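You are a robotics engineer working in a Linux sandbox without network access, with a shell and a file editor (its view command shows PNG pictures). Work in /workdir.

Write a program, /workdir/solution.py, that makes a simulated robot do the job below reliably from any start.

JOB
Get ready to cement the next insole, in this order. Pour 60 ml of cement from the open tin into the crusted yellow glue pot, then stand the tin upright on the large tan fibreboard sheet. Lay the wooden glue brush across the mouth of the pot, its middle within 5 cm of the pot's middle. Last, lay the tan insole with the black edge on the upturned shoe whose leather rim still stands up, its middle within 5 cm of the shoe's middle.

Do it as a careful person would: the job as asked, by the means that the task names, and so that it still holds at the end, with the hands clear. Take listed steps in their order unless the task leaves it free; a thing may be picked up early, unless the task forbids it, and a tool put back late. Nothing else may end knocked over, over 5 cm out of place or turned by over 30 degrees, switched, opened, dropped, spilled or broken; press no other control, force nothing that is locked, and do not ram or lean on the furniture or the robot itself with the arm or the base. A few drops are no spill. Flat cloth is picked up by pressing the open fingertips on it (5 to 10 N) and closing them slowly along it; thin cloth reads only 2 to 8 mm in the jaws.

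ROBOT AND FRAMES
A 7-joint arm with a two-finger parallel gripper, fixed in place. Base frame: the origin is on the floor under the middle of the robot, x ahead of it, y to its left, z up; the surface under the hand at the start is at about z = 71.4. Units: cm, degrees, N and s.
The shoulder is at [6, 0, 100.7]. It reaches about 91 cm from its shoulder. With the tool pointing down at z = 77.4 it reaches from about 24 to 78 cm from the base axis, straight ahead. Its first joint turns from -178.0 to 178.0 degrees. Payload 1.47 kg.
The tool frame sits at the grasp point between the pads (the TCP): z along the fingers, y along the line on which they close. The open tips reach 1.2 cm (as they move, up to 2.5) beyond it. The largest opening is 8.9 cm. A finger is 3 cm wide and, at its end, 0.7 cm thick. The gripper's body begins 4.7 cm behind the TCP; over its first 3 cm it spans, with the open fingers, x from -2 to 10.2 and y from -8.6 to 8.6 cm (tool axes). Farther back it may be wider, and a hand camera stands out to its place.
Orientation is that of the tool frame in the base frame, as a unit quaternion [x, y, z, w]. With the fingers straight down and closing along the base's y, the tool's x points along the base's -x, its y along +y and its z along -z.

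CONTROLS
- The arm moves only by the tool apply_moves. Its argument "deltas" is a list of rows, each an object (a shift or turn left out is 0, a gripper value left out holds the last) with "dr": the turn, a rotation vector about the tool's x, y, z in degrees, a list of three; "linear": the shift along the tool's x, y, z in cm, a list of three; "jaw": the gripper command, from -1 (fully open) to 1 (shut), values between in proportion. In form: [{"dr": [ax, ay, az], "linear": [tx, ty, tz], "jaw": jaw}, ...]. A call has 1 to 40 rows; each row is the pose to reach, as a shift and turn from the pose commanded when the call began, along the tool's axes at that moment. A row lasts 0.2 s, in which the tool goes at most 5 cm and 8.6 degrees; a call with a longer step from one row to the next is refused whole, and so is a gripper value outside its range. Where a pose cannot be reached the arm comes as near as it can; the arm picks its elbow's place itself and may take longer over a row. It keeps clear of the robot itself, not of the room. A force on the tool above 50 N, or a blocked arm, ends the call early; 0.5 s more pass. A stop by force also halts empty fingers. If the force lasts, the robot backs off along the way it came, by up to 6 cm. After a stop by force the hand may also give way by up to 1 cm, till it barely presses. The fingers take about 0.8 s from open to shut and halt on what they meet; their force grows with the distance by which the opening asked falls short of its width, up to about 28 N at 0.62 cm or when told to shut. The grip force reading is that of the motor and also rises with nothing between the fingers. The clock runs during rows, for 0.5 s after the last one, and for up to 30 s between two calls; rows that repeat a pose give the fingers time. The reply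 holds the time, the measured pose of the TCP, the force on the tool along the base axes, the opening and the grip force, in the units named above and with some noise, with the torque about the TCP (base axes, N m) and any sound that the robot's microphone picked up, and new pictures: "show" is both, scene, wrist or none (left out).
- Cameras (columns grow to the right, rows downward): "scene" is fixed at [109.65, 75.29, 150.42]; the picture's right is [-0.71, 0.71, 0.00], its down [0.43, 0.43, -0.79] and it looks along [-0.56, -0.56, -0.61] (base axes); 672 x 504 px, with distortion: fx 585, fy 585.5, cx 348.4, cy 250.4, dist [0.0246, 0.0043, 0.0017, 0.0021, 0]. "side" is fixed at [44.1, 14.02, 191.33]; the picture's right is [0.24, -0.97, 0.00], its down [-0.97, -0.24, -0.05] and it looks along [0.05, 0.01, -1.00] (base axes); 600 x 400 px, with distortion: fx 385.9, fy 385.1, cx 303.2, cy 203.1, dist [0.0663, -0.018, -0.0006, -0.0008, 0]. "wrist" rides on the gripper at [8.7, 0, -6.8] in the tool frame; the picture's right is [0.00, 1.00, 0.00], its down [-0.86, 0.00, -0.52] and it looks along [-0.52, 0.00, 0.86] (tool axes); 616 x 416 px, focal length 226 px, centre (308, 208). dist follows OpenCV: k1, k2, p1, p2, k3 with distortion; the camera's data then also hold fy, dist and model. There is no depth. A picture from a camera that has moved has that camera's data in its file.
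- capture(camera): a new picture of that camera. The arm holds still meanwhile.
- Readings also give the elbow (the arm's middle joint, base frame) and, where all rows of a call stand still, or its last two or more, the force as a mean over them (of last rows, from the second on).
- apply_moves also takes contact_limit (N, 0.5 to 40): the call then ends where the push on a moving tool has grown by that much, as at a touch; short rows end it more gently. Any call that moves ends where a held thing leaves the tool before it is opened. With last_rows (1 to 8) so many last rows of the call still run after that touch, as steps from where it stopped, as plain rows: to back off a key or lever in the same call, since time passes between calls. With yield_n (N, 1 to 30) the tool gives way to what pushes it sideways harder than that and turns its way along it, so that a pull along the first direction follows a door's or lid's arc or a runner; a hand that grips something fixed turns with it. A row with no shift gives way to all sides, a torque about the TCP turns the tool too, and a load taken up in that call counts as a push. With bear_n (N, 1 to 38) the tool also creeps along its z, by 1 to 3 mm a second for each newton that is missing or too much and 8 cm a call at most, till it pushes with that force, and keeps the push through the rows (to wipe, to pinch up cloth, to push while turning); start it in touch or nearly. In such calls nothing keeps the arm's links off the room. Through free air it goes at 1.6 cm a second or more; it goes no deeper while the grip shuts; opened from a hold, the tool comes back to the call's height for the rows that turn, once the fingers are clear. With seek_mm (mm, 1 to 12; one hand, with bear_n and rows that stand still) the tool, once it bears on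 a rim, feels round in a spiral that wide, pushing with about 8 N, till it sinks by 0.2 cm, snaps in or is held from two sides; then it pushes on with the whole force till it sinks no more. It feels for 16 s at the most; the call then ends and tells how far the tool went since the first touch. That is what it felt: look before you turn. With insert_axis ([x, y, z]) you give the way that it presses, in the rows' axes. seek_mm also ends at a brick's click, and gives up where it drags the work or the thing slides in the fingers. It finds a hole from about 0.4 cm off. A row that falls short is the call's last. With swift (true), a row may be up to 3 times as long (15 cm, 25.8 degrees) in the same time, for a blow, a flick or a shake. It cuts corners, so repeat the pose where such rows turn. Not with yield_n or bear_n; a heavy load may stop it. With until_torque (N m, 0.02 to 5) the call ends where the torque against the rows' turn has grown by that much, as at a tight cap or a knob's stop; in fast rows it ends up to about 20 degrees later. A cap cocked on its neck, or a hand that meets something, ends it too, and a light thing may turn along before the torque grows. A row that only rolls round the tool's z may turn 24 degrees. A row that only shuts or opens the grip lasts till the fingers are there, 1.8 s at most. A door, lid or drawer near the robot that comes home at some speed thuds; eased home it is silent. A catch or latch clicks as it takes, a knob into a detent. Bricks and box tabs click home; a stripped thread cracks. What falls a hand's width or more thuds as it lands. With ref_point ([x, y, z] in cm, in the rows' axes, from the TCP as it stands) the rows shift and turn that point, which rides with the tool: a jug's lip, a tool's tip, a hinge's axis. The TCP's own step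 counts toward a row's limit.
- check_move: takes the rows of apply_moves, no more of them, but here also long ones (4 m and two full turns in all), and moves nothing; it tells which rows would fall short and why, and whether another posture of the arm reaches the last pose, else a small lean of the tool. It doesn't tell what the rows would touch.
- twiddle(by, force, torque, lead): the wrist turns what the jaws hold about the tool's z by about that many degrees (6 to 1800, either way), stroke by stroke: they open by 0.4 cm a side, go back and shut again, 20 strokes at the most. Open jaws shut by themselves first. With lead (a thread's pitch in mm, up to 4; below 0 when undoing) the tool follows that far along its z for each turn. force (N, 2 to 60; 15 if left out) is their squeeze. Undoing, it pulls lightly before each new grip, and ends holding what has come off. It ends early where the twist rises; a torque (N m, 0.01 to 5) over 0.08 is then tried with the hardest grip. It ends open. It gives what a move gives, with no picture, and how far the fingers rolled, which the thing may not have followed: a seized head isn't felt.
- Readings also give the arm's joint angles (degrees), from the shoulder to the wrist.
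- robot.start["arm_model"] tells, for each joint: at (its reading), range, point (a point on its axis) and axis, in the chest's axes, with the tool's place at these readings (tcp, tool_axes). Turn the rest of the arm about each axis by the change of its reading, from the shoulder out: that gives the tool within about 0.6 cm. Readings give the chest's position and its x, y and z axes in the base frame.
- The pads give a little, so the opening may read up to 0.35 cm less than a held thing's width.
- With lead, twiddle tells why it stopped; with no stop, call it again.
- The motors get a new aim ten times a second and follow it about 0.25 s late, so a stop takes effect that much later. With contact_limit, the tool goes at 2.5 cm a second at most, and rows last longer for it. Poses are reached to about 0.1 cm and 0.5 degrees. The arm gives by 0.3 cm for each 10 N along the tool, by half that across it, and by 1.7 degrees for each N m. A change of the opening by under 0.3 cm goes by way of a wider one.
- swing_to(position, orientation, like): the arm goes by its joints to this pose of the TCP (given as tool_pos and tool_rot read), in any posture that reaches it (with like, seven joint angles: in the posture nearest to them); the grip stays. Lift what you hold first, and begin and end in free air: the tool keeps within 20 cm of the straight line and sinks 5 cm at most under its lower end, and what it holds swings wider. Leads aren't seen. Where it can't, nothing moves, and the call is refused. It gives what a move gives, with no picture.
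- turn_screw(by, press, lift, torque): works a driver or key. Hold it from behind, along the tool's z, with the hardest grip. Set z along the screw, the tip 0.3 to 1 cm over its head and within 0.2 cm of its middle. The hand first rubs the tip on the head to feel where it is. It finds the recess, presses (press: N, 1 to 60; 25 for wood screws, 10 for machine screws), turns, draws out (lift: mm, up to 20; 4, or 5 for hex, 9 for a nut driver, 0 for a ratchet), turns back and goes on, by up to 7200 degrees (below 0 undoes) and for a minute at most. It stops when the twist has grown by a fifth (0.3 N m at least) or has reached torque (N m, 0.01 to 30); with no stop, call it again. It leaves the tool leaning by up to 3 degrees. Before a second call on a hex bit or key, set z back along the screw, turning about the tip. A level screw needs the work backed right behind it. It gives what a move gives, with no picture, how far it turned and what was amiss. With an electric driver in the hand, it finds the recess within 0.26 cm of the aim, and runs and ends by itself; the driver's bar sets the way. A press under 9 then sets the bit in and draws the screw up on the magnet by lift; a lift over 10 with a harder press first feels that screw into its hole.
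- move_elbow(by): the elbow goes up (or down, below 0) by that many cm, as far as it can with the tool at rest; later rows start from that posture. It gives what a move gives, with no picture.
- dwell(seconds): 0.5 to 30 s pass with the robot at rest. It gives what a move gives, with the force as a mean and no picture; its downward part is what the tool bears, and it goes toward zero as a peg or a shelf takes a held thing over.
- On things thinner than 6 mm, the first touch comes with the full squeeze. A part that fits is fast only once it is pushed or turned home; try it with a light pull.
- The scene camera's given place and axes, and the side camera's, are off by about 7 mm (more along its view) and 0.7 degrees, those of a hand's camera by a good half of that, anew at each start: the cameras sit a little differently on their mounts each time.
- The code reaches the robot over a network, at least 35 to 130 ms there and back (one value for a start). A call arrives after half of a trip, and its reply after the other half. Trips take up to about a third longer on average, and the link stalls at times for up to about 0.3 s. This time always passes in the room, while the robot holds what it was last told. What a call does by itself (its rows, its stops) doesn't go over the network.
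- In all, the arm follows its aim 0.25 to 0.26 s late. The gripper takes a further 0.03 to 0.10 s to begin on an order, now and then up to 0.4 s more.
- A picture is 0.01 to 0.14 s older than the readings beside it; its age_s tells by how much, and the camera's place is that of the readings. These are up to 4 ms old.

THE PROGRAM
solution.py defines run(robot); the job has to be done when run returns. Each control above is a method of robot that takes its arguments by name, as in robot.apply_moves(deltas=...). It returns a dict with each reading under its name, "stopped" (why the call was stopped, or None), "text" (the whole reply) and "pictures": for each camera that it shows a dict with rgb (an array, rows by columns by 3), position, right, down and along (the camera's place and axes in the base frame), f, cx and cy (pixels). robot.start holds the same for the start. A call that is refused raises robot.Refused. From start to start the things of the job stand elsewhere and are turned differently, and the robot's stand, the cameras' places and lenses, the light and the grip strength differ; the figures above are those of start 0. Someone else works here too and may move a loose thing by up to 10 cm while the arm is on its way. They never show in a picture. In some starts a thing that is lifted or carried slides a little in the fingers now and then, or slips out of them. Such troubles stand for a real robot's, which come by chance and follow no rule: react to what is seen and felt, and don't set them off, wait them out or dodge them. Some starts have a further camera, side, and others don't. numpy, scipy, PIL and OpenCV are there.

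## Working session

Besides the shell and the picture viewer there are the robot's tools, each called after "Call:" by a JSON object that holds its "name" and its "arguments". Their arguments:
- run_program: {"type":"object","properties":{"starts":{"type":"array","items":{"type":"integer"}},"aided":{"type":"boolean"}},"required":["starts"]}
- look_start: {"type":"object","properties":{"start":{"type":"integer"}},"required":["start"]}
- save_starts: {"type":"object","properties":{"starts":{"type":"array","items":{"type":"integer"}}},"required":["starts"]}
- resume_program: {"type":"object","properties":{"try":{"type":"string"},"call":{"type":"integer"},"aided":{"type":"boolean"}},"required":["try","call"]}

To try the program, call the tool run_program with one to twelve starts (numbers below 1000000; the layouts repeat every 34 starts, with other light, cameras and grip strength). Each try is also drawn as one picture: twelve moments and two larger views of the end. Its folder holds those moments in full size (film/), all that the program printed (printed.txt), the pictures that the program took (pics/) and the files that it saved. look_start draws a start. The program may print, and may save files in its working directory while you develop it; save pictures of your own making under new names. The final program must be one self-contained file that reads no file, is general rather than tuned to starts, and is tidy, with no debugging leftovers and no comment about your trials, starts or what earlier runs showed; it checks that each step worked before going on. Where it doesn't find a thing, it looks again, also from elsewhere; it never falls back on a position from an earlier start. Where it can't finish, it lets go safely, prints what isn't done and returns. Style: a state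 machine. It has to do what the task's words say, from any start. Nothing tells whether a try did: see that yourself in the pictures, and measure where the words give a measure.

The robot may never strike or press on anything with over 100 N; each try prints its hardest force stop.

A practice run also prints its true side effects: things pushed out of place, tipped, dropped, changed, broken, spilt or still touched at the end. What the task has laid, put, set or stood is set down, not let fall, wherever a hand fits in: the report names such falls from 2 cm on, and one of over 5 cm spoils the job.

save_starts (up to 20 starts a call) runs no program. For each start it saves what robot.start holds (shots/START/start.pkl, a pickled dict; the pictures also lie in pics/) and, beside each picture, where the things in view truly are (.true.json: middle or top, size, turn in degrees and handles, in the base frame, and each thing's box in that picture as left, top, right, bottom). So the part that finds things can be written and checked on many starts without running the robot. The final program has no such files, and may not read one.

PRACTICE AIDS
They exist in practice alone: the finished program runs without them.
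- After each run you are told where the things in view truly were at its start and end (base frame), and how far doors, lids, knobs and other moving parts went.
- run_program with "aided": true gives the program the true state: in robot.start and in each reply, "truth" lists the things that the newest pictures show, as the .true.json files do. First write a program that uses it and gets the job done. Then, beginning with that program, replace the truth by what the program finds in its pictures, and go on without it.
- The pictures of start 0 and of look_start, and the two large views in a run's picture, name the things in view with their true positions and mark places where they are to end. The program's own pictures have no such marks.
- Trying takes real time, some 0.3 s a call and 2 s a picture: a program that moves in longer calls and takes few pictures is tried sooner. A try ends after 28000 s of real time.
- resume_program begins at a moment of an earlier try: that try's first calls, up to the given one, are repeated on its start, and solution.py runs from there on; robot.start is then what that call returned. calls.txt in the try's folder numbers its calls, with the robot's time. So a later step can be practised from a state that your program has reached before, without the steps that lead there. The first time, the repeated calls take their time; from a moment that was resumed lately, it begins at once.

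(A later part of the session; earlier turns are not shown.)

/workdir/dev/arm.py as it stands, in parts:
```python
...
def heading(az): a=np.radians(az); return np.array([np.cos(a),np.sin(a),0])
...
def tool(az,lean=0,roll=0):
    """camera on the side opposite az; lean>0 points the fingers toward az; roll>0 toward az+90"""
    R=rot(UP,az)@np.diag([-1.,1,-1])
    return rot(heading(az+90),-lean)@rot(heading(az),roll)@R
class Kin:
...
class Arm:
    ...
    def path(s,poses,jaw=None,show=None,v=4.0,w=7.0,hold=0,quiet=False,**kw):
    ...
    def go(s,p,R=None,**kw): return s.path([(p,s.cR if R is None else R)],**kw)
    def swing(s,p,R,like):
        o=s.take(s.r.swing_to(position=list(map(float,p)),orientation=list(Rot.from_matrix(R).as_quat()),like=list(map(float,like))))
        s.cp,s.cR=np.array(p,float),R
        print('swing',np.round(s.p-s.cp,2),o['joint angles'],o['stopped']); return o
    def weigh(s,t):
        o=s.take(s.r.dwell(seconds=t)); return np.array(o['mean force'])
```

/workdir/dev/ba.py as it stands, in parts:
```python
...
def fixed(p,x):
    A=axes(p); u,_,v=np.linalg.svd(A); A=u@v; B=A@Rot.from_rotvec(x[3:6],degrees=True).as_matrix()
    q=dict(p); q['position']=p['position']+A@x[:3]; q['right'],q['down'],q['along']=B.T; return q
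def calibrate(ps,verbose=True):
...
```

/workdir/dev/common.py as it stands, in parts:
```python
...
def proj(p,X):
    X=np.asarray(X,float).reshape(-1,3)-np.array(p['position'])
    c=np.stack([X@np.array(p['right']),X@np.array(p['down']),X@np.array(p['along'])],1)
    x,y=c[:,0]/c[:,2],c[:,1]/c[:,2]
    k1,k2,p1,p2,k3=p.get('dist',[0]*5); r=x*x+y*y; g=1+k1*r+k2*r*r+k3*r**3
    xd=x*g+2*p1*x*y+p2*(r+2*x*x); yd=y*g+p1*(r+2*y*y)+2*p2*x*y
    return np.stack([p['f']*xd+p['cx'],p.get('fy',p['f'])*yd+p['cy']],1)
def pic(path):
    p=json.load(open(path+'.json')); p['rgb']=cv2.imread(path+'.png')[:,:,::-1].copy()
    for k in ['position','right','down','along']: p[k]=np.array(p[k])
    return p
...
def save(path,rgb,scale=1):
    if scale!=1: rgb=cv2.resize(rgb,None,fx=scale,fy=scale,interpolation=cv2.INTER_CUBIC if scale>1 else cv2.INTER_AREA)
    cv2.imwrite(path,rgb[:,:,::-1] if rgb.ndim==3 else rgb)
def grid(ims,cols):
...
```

```bash
cd /workdir; cut -c1-200 runs/004_start0/printed.txt | head -19; ls runs/004_start0/pics/*png | tr '\n' ' '; python3 - <<'E'
import sys; sys.path.insert(0,'dev')
from common import *
fs=sorted(glob.glob('runs/004_start0/pics/*_scene.png'))[1:]
ims=[]
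for f in [fs[1],fs[3],fs[5],fs[-1]]:
    ims.append(cv2.resize(cv2.imread(f)[90:240,190:340,::-1],None,fx=2.77,fy=2.77,interpolation=cv2.INTER_CUBIC))
for f in [fs[1],fs[3],fs[5],fs[-1]]:
    ims.append(cv2.imread(f.replace('scene','wrist'))[:,100:516,::-1])
save('out/a.png',grid(ims,4))
E
```

```text
go [ 36.   5. 108.] err [-0.05 -0.01 -0.04] [0.1 0.  0.1] [61.6, -44.6, -33.9, 127.7, -22.9, 91.4, -144.6] open 8.87 0.0 None
swing [ 0.   -0.01  0.01] [0.9, -34.1, 6.1, 128.8, 3.4, 85.2, 95.6] None
go [ 40.   5. 105.] err [ 0.11 -0.07  0.  ] [ 0.3 -0.1  0. ] [-1.2, -24.5, 15.4, 126.7, -8.1, 80.4, 104.3] open 8.87 0.0 None
go [ 45.  -5. 100.] err [ 0.04 -0.04 -0.08] [-0.2 -0.   0.1] [16.6, -33.1, -22.8, 146.1, -15.1, 45.5, 3.7] open 8.87 0.0 None
go [ 45. -17.  95.] err [-0.03 -0.14  0.12] [-0.1 -0.   0.1] [17.1, -9.5, -39.2, 127.6, -7.0, 59.9, -18.2] open 8.87 0.1 None
go [ 40. -10.  98.] err [-0.01  0.    0.04] [ 0.  -0.1 -0.1] [3.9, -38.8, -22.4, 151.7, -9.2, 48.4, 37.9] open 8.87 0.0 None
go [ 40.   5. 100.] err [-0.02 -0.03 -0.01] [-0.  -0.3  0.2] [-8.4, -27.0, 14.3, 136.4, 6.8, 69.7, 131.9] open 8.87 0.1 None
go [38. -5. 95.] err [-0.01  0.01 -0.04] [0.1 0.  0.1] [-18.2, -28.2, 8.5, 146.1, 4.6, 61.9, 147.0] open 8.87 0.0 None
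go [ 42. -17.  92.] err [-0.01 -0.09 -0.15] [ 0.   0.1 -0. ] [-26.5, -4.1, 4.2, 128.7, -6.4, 63.7, 146.0] open 8.87 0.1 None
go [ 42. -17.  92.] err [-0.01 -0.08 -0.15] [ 0.   0.1 -0. ] [-26.5, -4.2, 4.2, 128.7, -6.4, 63.7, 146.0] open 6.68 0.1 None
go [ 42. -17.  92.] err [-0.01 -0.09 -0.15] [ 0.   0.1 -0. ] [-26.5, -4.2, 4.2, 128.7, -6.4, 63.7, 146.0] open 4.39 0.0 None
go [ 42. -17.  92.] err [-0.02 -0.09 -0.15] [ 0.   0.1 -0. ] [-26.5, -4.2, 4.2, 128.7, -6.4, 63.7, 146.0] open 2.2 0.1 None
go [ 42. -17.  92.] err [-0.02 -0.09 -0.15] [ 0.   0.1 -0. ] [-26.5, -4.2, 4.2, 128.7, -6.4, 63.7, 146.0] open 0.0 22.5 None
go [ 42. -17.  92.] err [-0.02 -0.09 -0.15] [ 0.   0.1 -0. ] [-26.5, -4.1, 4.2, 128.7, -6.4, 63.7, 146.0] open 8.86 0.1 None
tcp [ 45.73342054 -17.64224782  83.85981019]
go [ 45.7 -17.6  91.9] err [ 0.06 -0.01 -0.03] [ 0.1  0.  -0.1] [-19.9, 19.5, 7.2, 101.1, -20.2, 90.5, 153.2] open 8.86 0.1 None
go [ 45.7 -17.6  85.9] err [ 0.01 -0.03 -0.18] [ 0.1  0.1 -0.2] [-19.5, 24.0, 6.3, 105.1, -20.9, 82.4, 155.7] open 8.86 0.0 None
go [ 45.7 -17.6  83.9] err [ 0.1  -0.02 -0.04] [ 0.1  0.  -0.1] [-19.3, 25.7, 5.9, 105.7, -21.1, 80.1, 156.5] open 8.86 0.1 None
1 [-0.13 -0.28  0.14]
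runs/004_start0/pics/000_scene.png runs/004_start0/pics/000_side.png runs/004_start0/pics/000_wrist.png runs/004_start0/pics/004_wrist.png runs/004_start0/pics/005_wrist.png runs/004_start0/pics/007_wrist.png runs/004_start0/pics/008_wrist.png runs/004_start0/pics/009_wrist.png runs/004_start0/pics/011_wrist.png runs/004_start0/pics/012_wrist.png runs/004_start0/pics/020_wrist.png runs/004_start0/pics/023_scene.png runs/004_start0/pics/023_wrist.png runs/004_start0/pics/037_scene.png runs/004_start0/pics/037_wrist.png runs/004_start0/pics/039_scene.png runs/004_start0/pics/039_wrist.png runs/004_start0/pics/055_scene.png runs/004_start0/pics/055_wrist.png runs/004_start0/pics/058_scene.png runs/004_start0/pics/058_wrist.png runs/004_start0/pics/061_scene.png runs/004_start0/pics/061_wrist.png runs/004_start0/pics/066_scene.png runs/004_start0/pics/066_wrist.png runs/004_start0/pics/067_scene.png runs/004_start0/pics/067_wrist.png 
```

View /workdir/out/a.png

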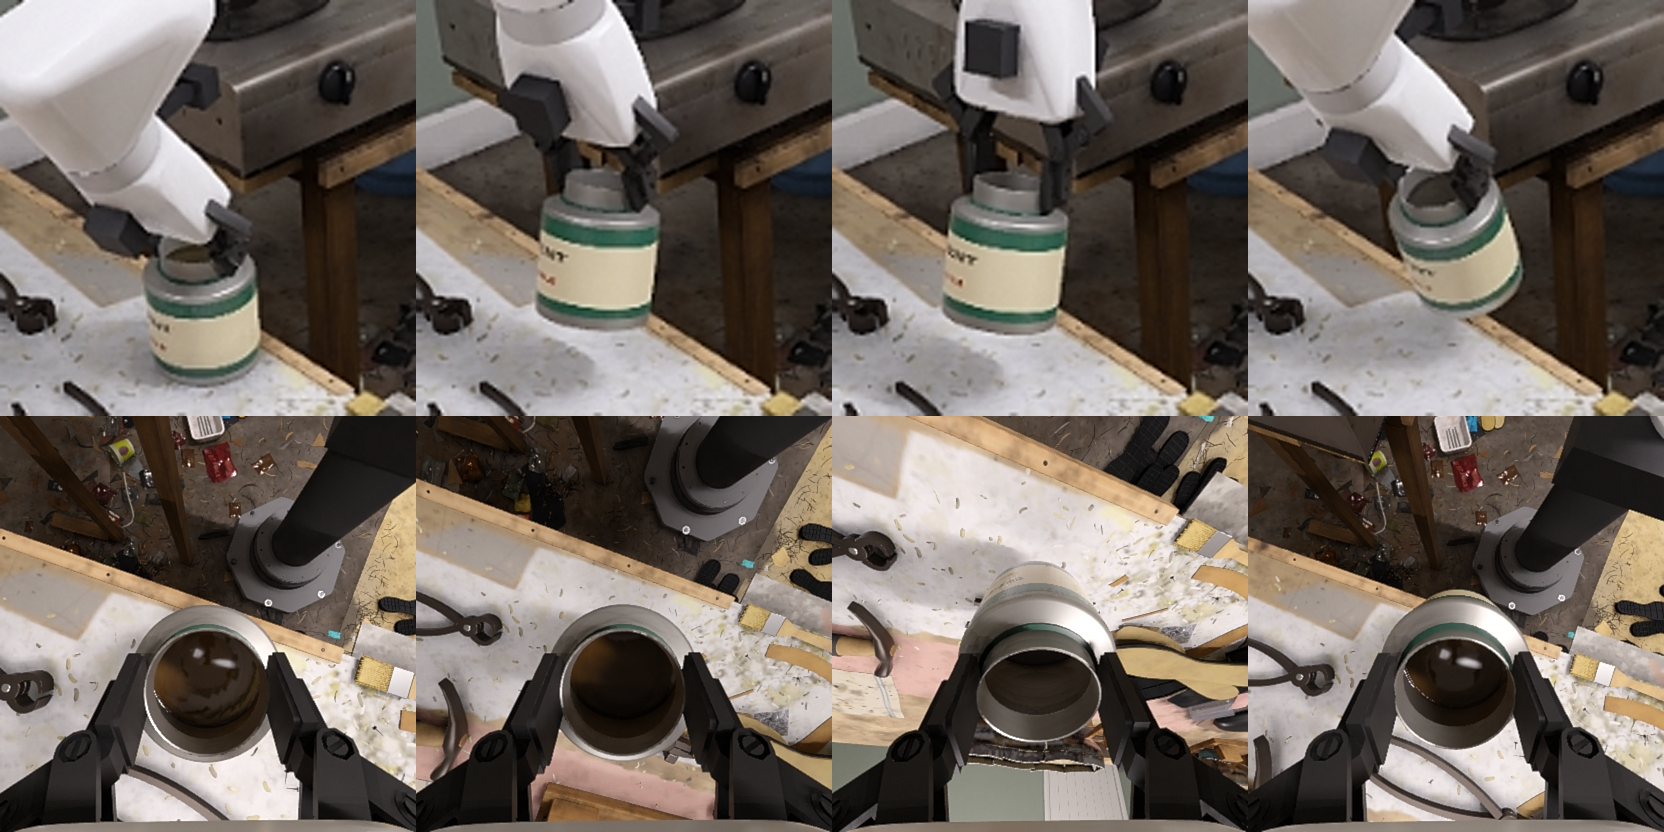

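```bash
cd /workdir; python3 - <<'E'
import sys; sys.path.insert(0,'dev')
from ba import *
np.set_printoptions(precision=3,suppress=True,linewidth=150)
ps=[pic(f[:-4]) for f in sorted(glob.glob('runs/004_start0/pics/*_wrist.png'))][:9]
x,X=calibrate(ps); calibrate(ps[::2]); calibrate(ps[1::2])
h,e=np.histogram(X[:,2],np.arange(71,73,0.1)); print(list(zip(np.round(e,1).tolist(),h.tolist())))
np.save('dev/cal0.npy',x)
ims=[];S=5
for n in ['003','005','008']:
    p=fixed(pic(f'runs/003_start0/pics/{n}_wrist'),x)
    c=proj(p,[45.3,-17.8,79.5])[0].astype(int)
    x0,y0=max(0,c[0]-65),max(0,c[1]-65)
    im=cv2.resize(p['rgb'][y0:y0+130,x0:x0+130],None,fx=S,fy=S,interpolation=cv2.INTER_CUBIC)
    t=np.linspace(0,2*np.pi,40)
    for r,z,col in [(3.0,83,(255,0,0)),(3.0,81.2,(0,0,255)),(4.5,80,(255,0,255)),(4.5,72,(0,255,0))]:
        uv=(proj(p,np.stack([45.3+r*np.cos(t),-17.8+r*np.sin(t),z+0*t],1))-[x0,y0]+.5)*S-.5
        for u in uv: cv2.circle(im,tuple(np.round(u).astype(int)),1,col,-1)
    ims.append(im)
save('out/a.png',grid(ims,3))
E
```

```text
[ 0.076  0.248  0.449 -0.11   0.319  0.56 ] 3250 med 0.18548117799384028 before 1.7859269716419939
[ 0.081  0.241  0.501 -0.115  0.319  0.565] 808 med 0.17602340553993734 before 2.522816068940794
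[ 0.108  0.222  0.514 -0.104  0.216  0.631] 499 med 0.17443909739727126 before 2.088926237677117
[(71.0, 1), (71.1, 1), (71.2, 3), (71.3, 1), (71.4, 4), (71.5, 7), (71.6, 15), (71.7, 27), (71.8, 82), (71.9, 316), (72.0, 608), (72.1, 242), (72.2, 82), (72.3, 42), (72.4, 18), (72.5, 13), (72.6, 16), (72.7, 13), (72.8, 7)]
```

View /workdir/out/a.png

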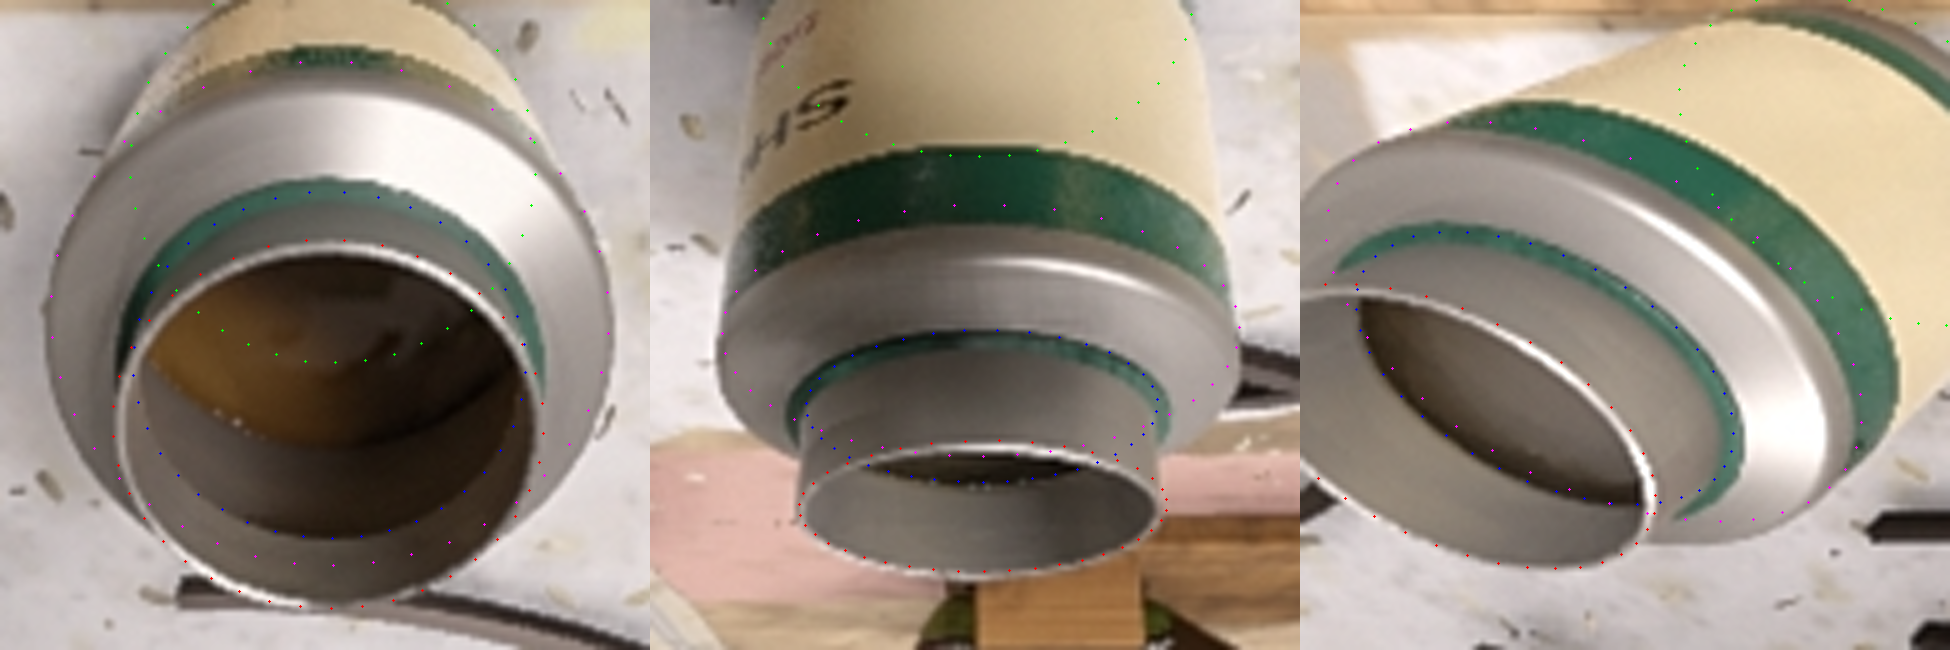

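```bash
cd /workdir; cat > dev/h.py <<'E'
def truth(o,name):
    for t in o.get('truth',[]):
        if t['name']==name: return t
def tipext(w): return 1.2+np.sqrt(5.5**2-(3.5465-(8.87-w)/2)**2)-4.2039
def jaw(w): return float(np.clip(1-2*w/8.87,-1,1))
def st(a,name='cement tin'):
    t=truth(a.o,name); return (t['centre'],t['tilt'],t['yaw'],'open',a.o['opening'],a.o['gripper_force']) if t else None
E
cat > dev/e2.py <<'E'
def run(robot):
    a=Arm(robot); K=Kin(robot.start)
    tin=np.array(truth(robot.start,'cement tin')['centre'])
    a.go([36,5,108],tool(0,0),quiet=True)
    a.swing([36,5,108],tool(90,0),[10,-20,0,110,0,90,100])
    az=40
    R=tool(az); 
    # wall pinch
    c=np.r_[tin[:2],0]+2.95*R[:,1]
    tcp=c+[0,0,81.25+2.5]
    a.go(tcp+[0,0,8],R,jaw=jaw(2.5),quiet=True)
    a.go(tcp,R,contact_limit=3,hold=2)
    a.go(a.cp,jaw=1,hold=5,show='both'); print(a.weigh(2),st(a))
    a.go(a.cp+[0,0,8],v=1.5,hold=3,show='both'); print(st(a))
    for t in [20,40,55]:
        a.go(a.cp,tool(az,0,t),w=3,hold=3,show='both',quiet=True); print(t,st(a))
    a.weigh(20); a.go(a.cp,show='wrist',quiet=True); print(st(a))
    a.go(a.cp,R,w=3,hold=3,show='both',quiet=True); print(st(a))
    a.go(tcp+[0,0,1],quiet=True); a.go(tcp-[0,0,1],contact_limit=2)
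    a.go(a.cp,jaw=jaw(2.5),hold=4,quiet=True); a.go(a.cp+[0,0,6],show='wrist',quiet=True); print(st(a))
    tin=np.array(truth(a.o,'cement tin')['centre'])
    # neck from above
    tcp=np.r_[tin[:2],81.3+tipext(6)]
    a.go(tcp+[0,0,6],R,jaw=-1,quiet=True)
    a.go(tcp,R,contact_limit=3,hold=2)
    a.go(a.cp,jaw=1,hold=5,show='both'); print(a.weigh(2),st(a))
    a.go(a.cp+[0,0,8],v=1.5,hold=3,quiet=True)
    for t in [20,40,55]:
        a.go(a.cp,tool(az,-t),w=3,hold=3,show='both',quiet=True); print(t,st(a))
    a.weigh(20); a.go(a.cp,show='wrist',quiet=True); print(st(a))
    a.go(a.cp,R,w=3,hold=3,show='both',quiet=True); print(st(a))
E
cat dev/arm.py dev/h.py dev/e2.py > solution.py
```

```text
(no output)
```

Call:
{"name": "run_program", "arguments": {"starts": [0], "aided": true}}

```text
start 0: the program ran to its end; ended at 105 s after 28 calls; force stops 0; side effects: cement tin is still touched; picture: runs/005_start0/film.png
truly, at the start (base frame, cm): cement tin middle [45.3, -17.8, 77.5], turned 23.0 degrees; yellow glue pot middle [47.5, 38.3, 75.3], turned -120.0 degrees; tan fibreboard sheet middle [49.5, 55.6, 72.1], turned -90.0 degrees; glue brush middle [40.9, 4.4, 72.4], turned -90.0 degrees; leather-backed tan insole middle [56.6, 10.0, 75.3], turned -75.0 degrees; cemented black shoe middle [80.0, -7.0, 78.4], turned 90.0 degrees; curved fibreboard strip middle [45.3, 10.4, 72.2], turned -90.0 degrees; lighter button middle [47.4, 23.1, 72.6], slid to -0.0 (shut 0.0, open 0.4); bent red copper wire middle [50.4, 19.5, 72.3], turned -89.0 degrees; blue lighter middle [46.8, 26.5, 72.5], turned -70.0 degrees; red wire end middle [43.5, 31.1, 72.1], turned -90.0 degrees; plain tan insole middle [57.9, 10.6, 74.3], turned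 -102.0 degrees; black 28 cm right-foot rubber sole middle [60.5, 15.2, 74.6], turned -36.0 degrees; packet of tacks middle [53.8, 7.0, 72.3], turned -62.0 degrees; wide fibreboard strip middle [55.3, 11.7, 72.1], turned -90.0 degrees; fibreboard sliver middle [51.7, -0.1, 72.1], turned -90.0 degrees
truly, at the end (base frame, cm): cement tin middle [45.4, -17.3, 85.4], turned 25.0 degrees; yellow glue pot middle [47.5, 38.3, 75.3], turned -120.0 degrees; tan fibreboard sheet middle [49.5, 55.6, 72.1], turned -90.0 degrees; glue brush middle [40.9, 4.4, 72.4], turned -90.0 degrees; leather-backed tan insole middle [56.6, 10.0, 75.3], turned -75.0 degrees; cemented black shoe middle [80.0, -7.0, 78.4], turned 90.0 degrees; fibreboard chip middle [48.1, -6.6, 72.1], turned -90.0 degrees; lasting pincers middle [59.7, -11.9, 72.7], turned 82.0 degrees; lasting pincers handle middle [61.1, -10.7, 72.6], turned to 3.9 degrees (shut 0.0, open 32.0); fibreboard sliver middle [51.7, -0.1, 72.1], turned -90.0 degrees; short fibreboard strip middle [56.7, -0.7, 72.1], turned -90.0 degrees; tack pulling nippers middle [53.0, -38.8, 72.7], turned 95.0 degrees; tack pulling nippers handle middle [54.2, -37.3, 72.6], turned to 4.0 degrees (shut 0.0, open 32.0); packet of tacks middle [53.8, 7.0, 72.3], turned -62.0 degrees; cemented shoe right quarter margin middle [77.2, -15.4, 83.6], turned to 72.0 degrees (shut 0.0, open 72.0); cemented shoe right heel corner margin middle [77.6, -19.5, 83.6], turned to 72.0 degrees (shut 0.0, open 72.0)
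truly, parts that move: lighter button slides from 0 (shut) to 4 (open) mm: -0 at the start, -0 to -0 on the way, -0 at the end; lasting pincers handle turns from 0 (shut) to 32 (open) degrees: 3.9 at the start, 3.9 to 3.9 on the way, 3.9 at the end; tack pulling nippers handle turns from 0 (shut) to 32 (open) degrees: 4 at the start, 4 to 4 on the way, 4 at the end; cemented shoe right quarter margin turns from 0 (shut) to 72 (open) degrees: 72 at the start, 72 to 72 on the way, 72 at the end; cemented shoe right heel corner margin turns from 0 (shut) to 72 (open) degrees: 72 at the start, 72 to 72 on the way, 72 at the end
swing [-0.01  0.01  0.02] [1.7, -34.1, 5.6, 128.9, 3.1, 85.1, 96.0] None
go [ 43.4 -15.5  83.8] err [-0.15 -0.03 -0.09] [-0.   0.1  0.2] [-18.0, -0.1, -4.7, 141.0, -0.2, 39.2, 117.3] open 2.52 0.1 None
go [ 43.4 -15.5  83.8] err [-0.13 -0.06 -0.03] [-0.   0.1  0.2] [-18.0, -0.2, -4.7, 141.0, -0.3, 39.3, 117.3] open 0.81 28.2 None
[ 0.35 -0.54  1.64] ([45.0, -17.6, 77.6], 2, 21.0, 'open', 0.81, 27.3)
go [ 43.4 -15.5  91.8] err [-0.03  0.06 -0.02] [0.1 0.1 0.2] [-17.9, -8.8, -4.5, 135.0, -0.9, 53.9, 118.0] open 0.81 27.9 None
([45.1, -17.5, 85.6], 2, 21.0, 'open', 0.81, 27.9)
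20 ([43.7, -15.9, 85.1], 18, 25.0, 'open', 0.81, 28.3)
40 ([42.2, -14.1, 85.3], 38, 27.0, 'open', 0.81, 28.4)
55 ([41.1, -12.9, 86.0], 53, 30.0, 'open', 0.81, 28.1)
([41.1, -12.9, 86.0], 53, 30.0, 'open', 0.81, 28.1)
([45.1, -17.6, 85.7], 2, 24.0, 'open', 0.81, 28.3)
go [ 43.4 -15.5  82.8] err [-0.1   0.08  0.98] [ 0.  -0.1 -0.1] [-16.6, -0.3, -6.0, 141.1, 0.0, 39.2, 117.6] open 0.81 27.8 stopped in row 1: the force on the tool changed by as much as was asked; the commanded pose now lies on the row's line, as far along as the tool got
([45.0, -17.5, 77.5], 0, 23.0, 'open', 2.47, 0.1)
go [ 45.  -17.5  83.4] err [ 0.22 -0.27  0.17] [ 0.1  0.  -0.1] [-17.3, 4.5, -7.1, 135.5, 0.9, 40.0, 115.0] open 8.88 0.1 None
go [ 45.  -17.5  83.4] err [ 0.27 -0.32  0.19] [ 0.1  0.1 -0. ] [-17.3, 4.7, -7.1, 135.2, 1.1, 40.4, 114.8] open 5.83 28.1 None
[-0.55  0.7   0.07] ([45.3, -17.8, 77.5], 0, 23.0, 'open', 5.83, 27.7)
20 ([43.6, -18.7, 85.7], 17, 23.0, 'open', 5.79, 27.2)
40 ([42.4, -19.9, 86.6], 36, 21.0, 'open', 5.79, 27.0)
55 ([41.4, -20.5, 87.7], 50, 16.0, 'open', 5.79, 27.2)
([41.4, -20.5, 87.7], 50, 16.0, 'open', 5.79, 27.2)
([45.4, -17.3, 85.4], 5, 25.0, 'open', 5.79, 27.1)
```

```bash
cd /workdir; python3 - <<'E'
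import sys; sys.path.insert(0,'dev')
from common import *
fs=sorted(glob.glob('runs/005_start0/pics/*_scene.png'))[1:]
print(len(fs))
ims=[]
sel=[fs[1],fs[4],fs[6],fs[9]]
for f in sel:
    ims.append(cv2.resize(cv2.imread(f)[80:230,190:340,::-1],None,fx=2.77,fy=2.77,interpolation=cv2.INTER_CUBIC))
for f in sel:
    ims.append(cv2.imread(f.replace('scene','wrist'))[:,100:516,::-1])
save('out/a.png',grid(ims,4))
E
```

```text
11
```

View /workdir/out/a.png

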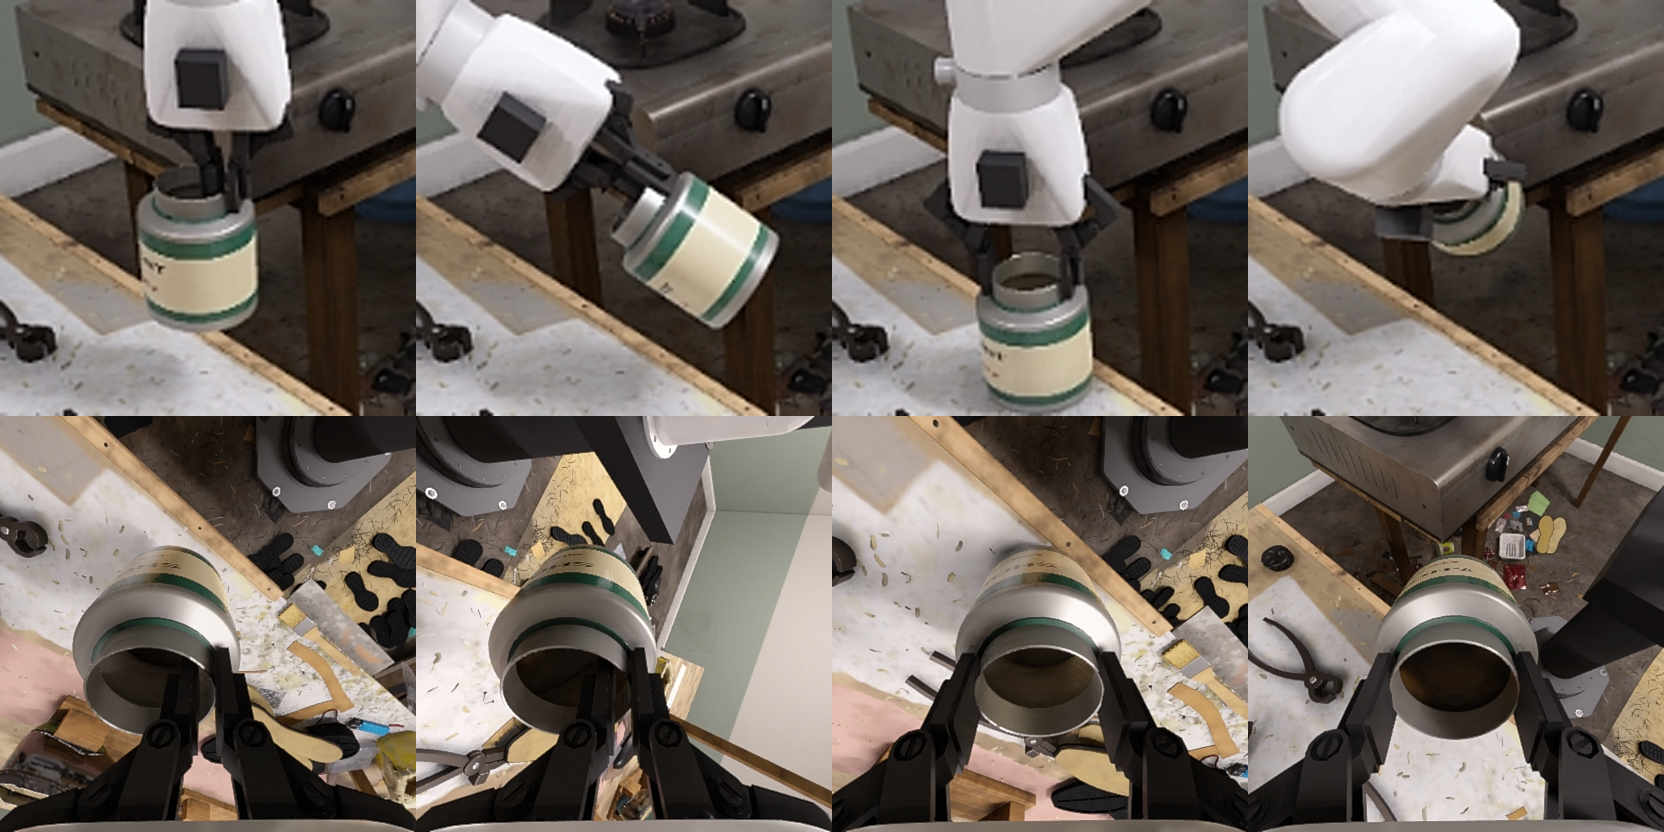

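```bash
cd /workdir; cat > dev/e3.py <<'E'
def run(robot):
    a=Arm(robot); K=Kin(robot.start)
    tin=np.array(truth(robot.start,'cement tin')['centre'])
    a.go([36,5,108],tool(0,0),quiet=True)
    a.swing([36,5,108],tool(90,0),[10,-20,0,110,0,90,100])
    az=40; h=heading(az)
    for L,cz,off in [(25,81.45,0.4),(0,81.45,1.5),(15,81.4,0.8),(25,81.1,1.2)]:
        print('=====',L,cz,off)
        R=tool(az,-L)
        corner=np.r_[tin[:2],cz]+off*h
        tcp=corner+1.5*R[:,0]-tipext(5.85)*R[:,2]
        a.go(tcp+[0,0,6],R,jaw=-1,quiet=True)
        a.go(tcp,R,hold=2,quiet=True)
        a.go(a.cp,jaw=1,hold=5,show='wrist',quiet=True); print(np.round(a.p-tcp,2),a.weigh(1),st(a)); w=a.o['opening']
        a.go(a.cp+[0,0,3],v=1.5,hold=1,quiet=True)
        for t in [30,55]:
            a.go(a.cp,tool(az,t-L),w=3,hold=3,show='wrist',quiet=True); print(t,st(a))
        t0=truth(a.o,'cement tin')['tilt']
        for d in [0.5,0.4,0.3,0.22]:
            if truth(a.o,'cement tin')['tilt']<t0-4: break
            a.go(a.cp,jaw=jaw(w-d),hold=10,show='wrist',quiet=True); print(d,st(a))
        t=truth(a.o,'cement tin')['tilt']
        a.go(a.cp,tool(az,55-L-t),w=3,hold=3,jaw=1,show='wrist',quiet=True); print(st(a))
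        a.go(tcp-[0,0,1],contact_limit=2,quiet=True)
        a.go(a.cp,jaw=-1,hold=4,quiet=True); a.go(a.cp+[0,0,6],show='wrist',quiet=True); print(st(a))
        tin=np.array(truth(a.o,'cement tin')['centre'])
        a.swing(a.cp+[0,0,2],a.cR,a.o['joint angles'])
E
cat dev/arm.py dev/h.py dev/e3.py > solution.py
```

```text
(no output)
```

Call:
{"name": "run_program", "arguments": {"starts": [0], "aided": true}}

```text
start 0: the program ran to its end; ended at 123 s after 58 calls; force stops 0; side effects: none; picture: runs/006_start0/film.png
truly, at the start (base frame, cm): cement tin middle [45.3, -17.8, 77.5], turned 23.0 degrees; yellow glue pot middle [47.5, 38.3, 75.3], turned -120.0 degrees; tan fibreboard sheet middle [49.5, 55.6, 72.1], turned -90.0 degrees; glue brush middle [40.9, 4.4, 72.4], turned -90.0 degrees; leather-backed tan insole middle [56.6, 10.0, 75.3], turned -75.0 degrees; cemented black shoe middle [80.0, -7.0, 78.4], turned 90.0 degrees; curved fibreboard strip middle [45.3, 10.4, 72.2], turned -90.0 degrees; lighter button middle [47.4, 23.1, 72.6], slid to -0.0 (shut 0.0, open 0.4); bent red copper wire middle [50.4, 19.5, 72.3], turned -89.0 degrees; blue lighter middle [46.8, 26.5, 72.5], turned -70.0 degrees; red wire end middle [43.5, 31.1, 72.1], turned -90.0 degrees; plain tan insole middle [57.9, 10.6, 74.3], turned -102.0 degrees; black 28 cm right-foot rubber sole middle [60.5, 15.2, 74.6], turned -36.0 degrees; packet of tacks middle [53.8, 7.0, 72.3], turned -62.0 degrees; wide fibreboard strip middle [55.3, 11.7, 72.1], turned -90.0 degrees; fibreboard sliver middle [51.7, -0.1, 72.1], turned -90.0 degrees
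truly, at the end (base frame, cm): cement tin middle [46.2, -17.0, 77.5], turned 25.0 degrees; yellow glue pot middle [47.5, 38.3, 75.3], turned -120.0 degrees; tan fibreboard sheet middle [49.5, 55.6, 72.1], turned -90.0 degrees; glue brush middle [40.9, 4.4, 72.4], turned -90.0 degrees; leather-backed tan insole middle [56.6, 10.0, 75.3], turned -75.0 degrees; cemented black shoe middle [80.0, -7.0, 78.4], turned 90.0 degrees; fibreboard chip middle [48.1, -6.6, 72.1], turned -90.0 degrees; lasting pincers middle [59.7, -11.9, 72.7], turned 82.0 degrees; lasting pincers handle middle [61.1, -10.7, 72.6], turned to 3.9 degrees (shut 0.0, open 32.0); fibreboard sliver middle [51.7, -0.1, 72.1], turned -90.0 degrees; short fibreboard strip middle [56.7, -0.7, 72.1], turned -90.0 degrees; tack pulling nippers middle [53.0, -38.8, 72.7], turned 95.0 degrees; tack pulling nippers handle middle [54.2, -37.3, 72.6], turned to 4.0 degrees (shut 0.0, open 32.0); packet of tacks middle [53.8, 7.0, 72.3], turned -62.0 degrees; cemented shoe right quarter margin middle [77.2, -15.4, 83.6], turned to 72.0 degrees (shut 0.0, open 72.0); cemented shoe right heel corner margin middle [77.6, -19.5, 83.6], turned to 72.0 degrees (shut 0.0, open 72.0)
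truly, parts that move: lighter button slides from 0 (shut) to 4 (open) mm: -0 at the start, -0 to -0 on the way, -0 at the end; lasting pincers handle turns from 0 (shut) to 32 (open) degrees: 3.9 at the start, 3.9 to 3.9 on the way, 3.9 at the end; tack pulling nippers handle turns from 0 (shut) to 32 (open) degrees: 4 at the start, 4 to 4 on the way, 4 at the end; cemented shoe right quarter margin turns from 0 (shut) to 72 (open) degrees: 72 at the start, 72 to 72 on the way, 72 at the end; cemented shoe right heel corner margin turns from 0 (shut) to 72 (open) degrees: 72 at the start, 72 to 72 on the way, 72 at the end
ot
([45.9, -17.3, 77.5], 0, 25.0, 'open', 8.84, 0.1)
swing [-0.01 -0.01  0.04] [-23.5, -4.5, -1.5, 130.6, 1.3, 53.2, 114.4] None
===== 0 81.45 1.5
[ 0.04 -0.07  0.  ] [-0.25  0.15 -0.07] ([46.0, -17.3, 77.5], 0, 25.0, 'open', 5.8, 28.2)
30 ([48.2, -15.4, 81.3], 30, 23.0, 'open', 5.8, 28.2)
55 ([49.7, -14.1, 83.1], 55, 15.0, 'open', 5.8, 27.8)
0.5 ([49.6, -14.2, 82.9], 52, 16.0, 'open', 5.8, 16.8)
0.4 ([49.6, -14.2, 82.9], 51, 16.0, 'open', 5.8, 16.9)
0.3 ([49.2, -14.6, 82.1], 39, 21.0, 'open', 5.8, 11.3)
([46.0, -17.2, 79.8], 4, 25.0, 'open', 5.8, 27.4)
go [ 45.9 -17.3  82.6] err [0.02 0.04 1.93] [ 0.   0.4 -0.1] [-23.9, 1.7, -4.3, 139.0, 25.6, 36.3, 91.5] open 5.8 26.9 stopped in row 1: the force on the tool changed by as much as was asked; the commanded pose now lies on the row's line, as far along as the tool got
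([45.6, -17.5, 77.5], 0, 24.0, 'open', 8.9, 0.0)
swing [ 0.03 -0.02 -0.02] [-24.5, -7.2, -4.9, 134.3, 19.0, 48.8, 98.8] None
===== 15 81.4 0.8
[-0.03 -0.01 -0.02] [ 0.03  0.19 -0.12] ([45.6, -17.5, 77.5], 0, 24.0, 'open', 5.82, 27.5)
30 ([48.0, -15.5, 81.3], 28, 23.0, 'open', 5.82, 27.0)
55 ([49.5, -14.3, 83.2], 53, 15.0, 'open', 5.82, 27.0)
0.5 ([49.4, -14.5, 82.9], 48, 18.0, 'open', 5.82, 16.9)
([45.9, -17.4, 80.5], 1, 25.0, 'open', 5.82, 27.8)
go [ 45.5 -17.6  82.8] err [0.04 0.01 0.99] [ 0.1 -0.1 -0.2] [-21.8, 6.8, 0.6, 131.3, -9.6, 46.1, 125.8] open 5.82 27.7 stopped in row 1: the force on the tool changed by as much as was asked; the commanded pose now lies on the row's line, as far along as the tool got
([45.8, -17.4, 77.5], 0, 25.0, 'open', 8.87, 0.1)
swing [ 0.02 -0.03  0.04] [-21.4, -0.9, 0.5, 125.8, -7.9, 59.2, 123.5] None
===== 25 81.1 1.2
[-0.1   0.14  0.13] [ 0.8  -1.32  2.45] ([45.7, -17.3, 77.5], 0, 25.0, 'open', 5.8, 28.4)
30 ([48.2, -15.4, 80.9], 30, 23.0, 'open', 5.8, 27.9)
55 ([49.9, -14.0, 82.4], 55, 16.0, 'open', 5.8, 28.2)
0.5 ([49.9, -14.0, 82.3], 53, 16.0, 'open', 5.8, 17.6)
0.4 ([49.9, -14.0, 82.3], 53, 16.0, 'open', 5.8, 17.3)
0.3 ([48.9, -14.8, 81.1], 32, 23.0, 'open', 5.8, 10.8)
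([46.3, -17.0, 80.1], 0, 25.0, 'open', 5.8, 27.3)
go [ 46.4 -16.9  82.6] err [-0.09 -0.01  1.38] [ 0.  -0.  -0.1] [-22.2, 5.5, 0.0, 133.1, -2.4, 42.3, 119.8] open 5.8 27.7 stopped in row 1: the force on the tool changed by as much as was asked; the commanded pose now lies on the row's line, as far along as the tool got
([46.2, -17.0, 77.5], 0, 25.0, 'open', 8.88, 0.0)
swing [0.02 0.02 0.02] [-21.8, -2.4, -0.2, 127.6, -2.0, 55.7, 119.3] None
```

```bash
cd /workdir; cut -c1-170 $(ls -d runs/* | tail -1)/printed.txt
```

```text
swing [0.02 0.02 0.01] [1.0, -34.2, 6.0, 128.8, 3.4, 85.1, 95.7] None
===== 25 81.45 0.4
[-0.08 -0.07 -0.09] [ 0.   -0.27 -0.01] ([45.3, -17.8, 77.5], 0, 23.0, 'open', 5.87, 28.3)
30 ([47.6, -16.0, 81.3], 24, 23.0, 'open', 5.79, 26.9)
55 ([49.1, -14.7, 82.9], 47, 18.0, 'open', 5.79, 26.9)
0.5 ([48.2, -15.3, 82.0], 29, 23.0, 'open', 5.79, 16.7)
([45.9, -17.2, 80.7], 0, 25.0, 'open', 5.79, 27.9)
go [ 45.2 -17.8  83. ] err [-0.04 -0.01  0.8 ] [ 0.1 -0.3 -0.1] [-23.9, 3.8, -1.0, 136.1, 1.9, 39.4, 113.8] open 5.79 27.8 stopped in row 1: the force on the tool changed
([45.9, -17.3, 77.5], 0, 25.0, 'open', 8.84, 0.1)
swing [-0.01 -0.01  0.04] [-23.5, -4.5, -1.5, 130.6, 1.3, 53.2, 114.4] None
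===== 0 81.45 1.5
[ 0.04 -0.07  0.  ] [-0.25  0.15 -0.07] ([46.0, -17.3, 77.5], 0, 25.0, 'open', 5.8, 28.2)
30 ([48.2, -15.4, 81.3], 30, 23.0, 'open', 5.8, 28.2)
55 ([49.7, -14.1, 83.1], 55, 15.0, 'open', 5.8, 27.8)
0.5 ([49.6, -14.2, 82.9], 52, 16.0, 'open', 5.8, 16.8)
0.4 ([49.6, -14.2, 82.9], 51, 16.0, 'open', 5.8, 16.9)
0.3 ([49.2, -14.6, 82.1], 39, 21.0, 'open', 5.8, 11.3)
([46.0, -17.2, 79.8], 4, 25.0, 'open', 5.8, 27.4)
go [ 45.9 -17.3  82.6] err [0.02 0.04 1.93] [ 0.   0.4 -0.1] [-23.9, 1.7, -4.3, 139.0, 25.6, 36.3, 91.5] open 5.8 26.9 stopped in row 1: the force on the tool changed by 
([45.6, -17.5, 77.5], 0, 24.0, 'open', 8.9, 0.0)
swing [ 0.03 -0.02 -0.02] [-24.5, -7.2, -4.9, 134.3, 19.0, 48.8, 98.8] None
===== 15 81.4 0.8
[-0.03 -0.01 -0.02] [ 0.03  0.19 -0.12] ([45.6, -17.5, 77.5], 0, 24.0, 'open', 5.82, 27.5)
30 ([48.0, -15.5, 81.3], 28, 23.0, 'open', 5.82, 27.0)
55 ([49.5, -14.3, 83.2], 53, 15.0, 'open', 5.82, 27.0)
0.5 ([49.4, -14.5, 82.9], 48, 18.0, 'open', 5.82, 16.9)
([45.9, -17.4, 80.5], 1, 25.0, 'open', 5.82, 27.8)
go [ 45.5 -17.6  82.8] err [0.04 0.01 0.99] [ 0.1 -0.1 -0.2] [-21.8, 6.8, 0.6, 131.3, -9.6, 46.1, 125.8] open 5.82 27.7 stopped in row 1: the force on the tool changed by
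([45.8, -17.4, 77.5], 0, 25.0, 'open', 8.87, 0.1)
swing [ 0.02 -0.03  0.04] [-21.4, -0.9, 0.5, 125.8, -7.9, 59.2, 123.5] None
===== 25 81.1 1.2
[-0.1   0.14  0.13] [ 0.8  -1.32  2.45] ([45.7, -17.3, 77.5], 0, 25.0, 'open', 5.8, 28.4)
30 ([48.2, -15.4, 80.9], 30, 23.0, 'open', 5.8, 27.9)
55 ([49.9, -14.0, 82.4], 55, 16.0, 'open', 5.8, 28.2)
0.5 ([49.9, -14.0, 82.3], 53, 16.0, 'open', 5.8, 17.6)
0.4 ([49.9, -14.0, 82.3], 53, 16.0, 'open', 5.8, 17.3)
0.3 ([48.9, -14.8, 81.1], 32, 23.0, 'open', 5.8, 10.8)
([46.3, -17.0, 80.1], 0, 25.0, 'open', 5.8, 27.3)
go [ 46.4 -16.9  82.6] err [-0.09 -0.01  1.38] [ 0.  -0.  -0.1] [-22.2, 5.5, 0.0, 133.1, -2.4, 42.3, 119.8] open 5.8 27.7 stopped in row 1: the force on the tool changed 
([46.2, -17.0, 77.5], 0, 25.0, 'open', 8.88, 0.0)
swing [0.02 0.02 0.02] [-21.8, -2.4, -0.2, 127.6, -2.0, 55.7, 119.3] None
```

```bash
cd /workdir; cat > dev/e4.py <<'E'
def run(robot):
    a=Arm(robot); K=Kin(robot.start)
    tin=np.array(truth(robot.start,'cement tin')['centre']); pot=np.array(truth(robot.start,'yellow glue pot')['centre'])
    a.go([36,5,108],tool(0,0),quiet=True)
    a.swing([40,5,105],tool(180,0),[10,-20,0,110,0,90,0])
    for p,R in [([55,10,92],tool(180,-30)),([50,0,88],tool(140,-10)),([56,18,90],tool(225,-15)),([73,-7,93],tool(180,-30)),([72,-14,90],tool(150,-25)),([70,0,90],tool(225,-20,-20)),([38,4,85],tool(180,-30)),([42,30,95],tool(180,-20)),([43,38,88],tool(220,-25))]:
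        a.go(p,R,hold=3,show='wrist',quiet=True)
    a.path([([40,30,100],tool(180)),([42,0,100],tool(90))],quiet=True)
    az=10; h=heading(az); L=25
    R=tool(az,-L)
    corner=np.r_[tin[:2],81.2]+1.1*h
    tcp=corner+1.5*R[:,0]-tipext(5.85)*R[:,2]
    a.go(tcp+[0,0,6],R,jaw=-1,quiet=True)
    a.go(tcp,R,hold=2,quiet=True)
    a.go(a.cp,jaw=1,hold=5,show='wrist',quiet=True); print(np.round(a.p-tcp,2),a.weigh(1),st(a))
    lip=R.T@(np.r_[tin[:2],83]-3*h-tcp)
    a.go(a.cp+[0,0,9],v=1.5,hold=1,quiet=True)
    az=68; h=heading(az)
    def pose(t,z=84.3,back=0):
        Rt=tool(az,t-L); return np.r_[pot[:2],z]+1.5*h-Rt@lip,Rt
    a.path([([44,5,93],tool(35,-L)),([42,28,93],tool(az,0))],v=2,w=3)
    a.go(*pose(40,89),v=1.5,w=3)
    a.go(*pose(55,85.5),v=1,w=2,hold=2,show='both'); print(st(a))
    w0=np.mean([a.weigh(30)[2] for _ in range(2)]); print('w0',w0)
    for t in range(60,92,2):
        a.go(*pose(t),v=0.5,w=1,hold=2,show='wrist',quiet=True); s=st(a)
        ws=[a.weigh(d)[2]-w0 for d in (5,10,15)]
        print(t,s,np.round(ws,2),a.o['joint angles'])
        if ws[-1]>0.5: break
    a.go(a.cp,show='both',quiet=True)
    a.go(*pose(55,85.5),v=1,w=2,hold=2,show='both'); print(st(a))
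    w1=np.mean([a.weigh(30)[2] for _ in range(2)]); print('w1',w1,w1-w0)
    a.go(*pose(25,91),v=1.5,w=3)
    a.path([([44,50,93],tool(az,-L)),([44,50,93],tool(az+80,-L)),([44,50,93],tool(az+165,-L))],v=2,w=4)
    a.go([49.5,55,86],v=2); a.go([49.5,55,82],contact_limit=1.5,show='wrist'); print(st(a))
    a.go(a.cp,jaw=-1,hold=5); a.go(a.cp+[0,0,8],show='both')
    a.go([48,54,93],tool(233,-30),hold=3,show='wrist')
    a.path([([42,45,96],tool(220,-25)),([43,38,88],tool(220,-25))],hold=3,show='wrist')
    print(truth(a.o,'yellow glue pot'))
E
cat dev/arm.py dev/h.py dev/e4.py > solution.py
```

```text
(no output)
```

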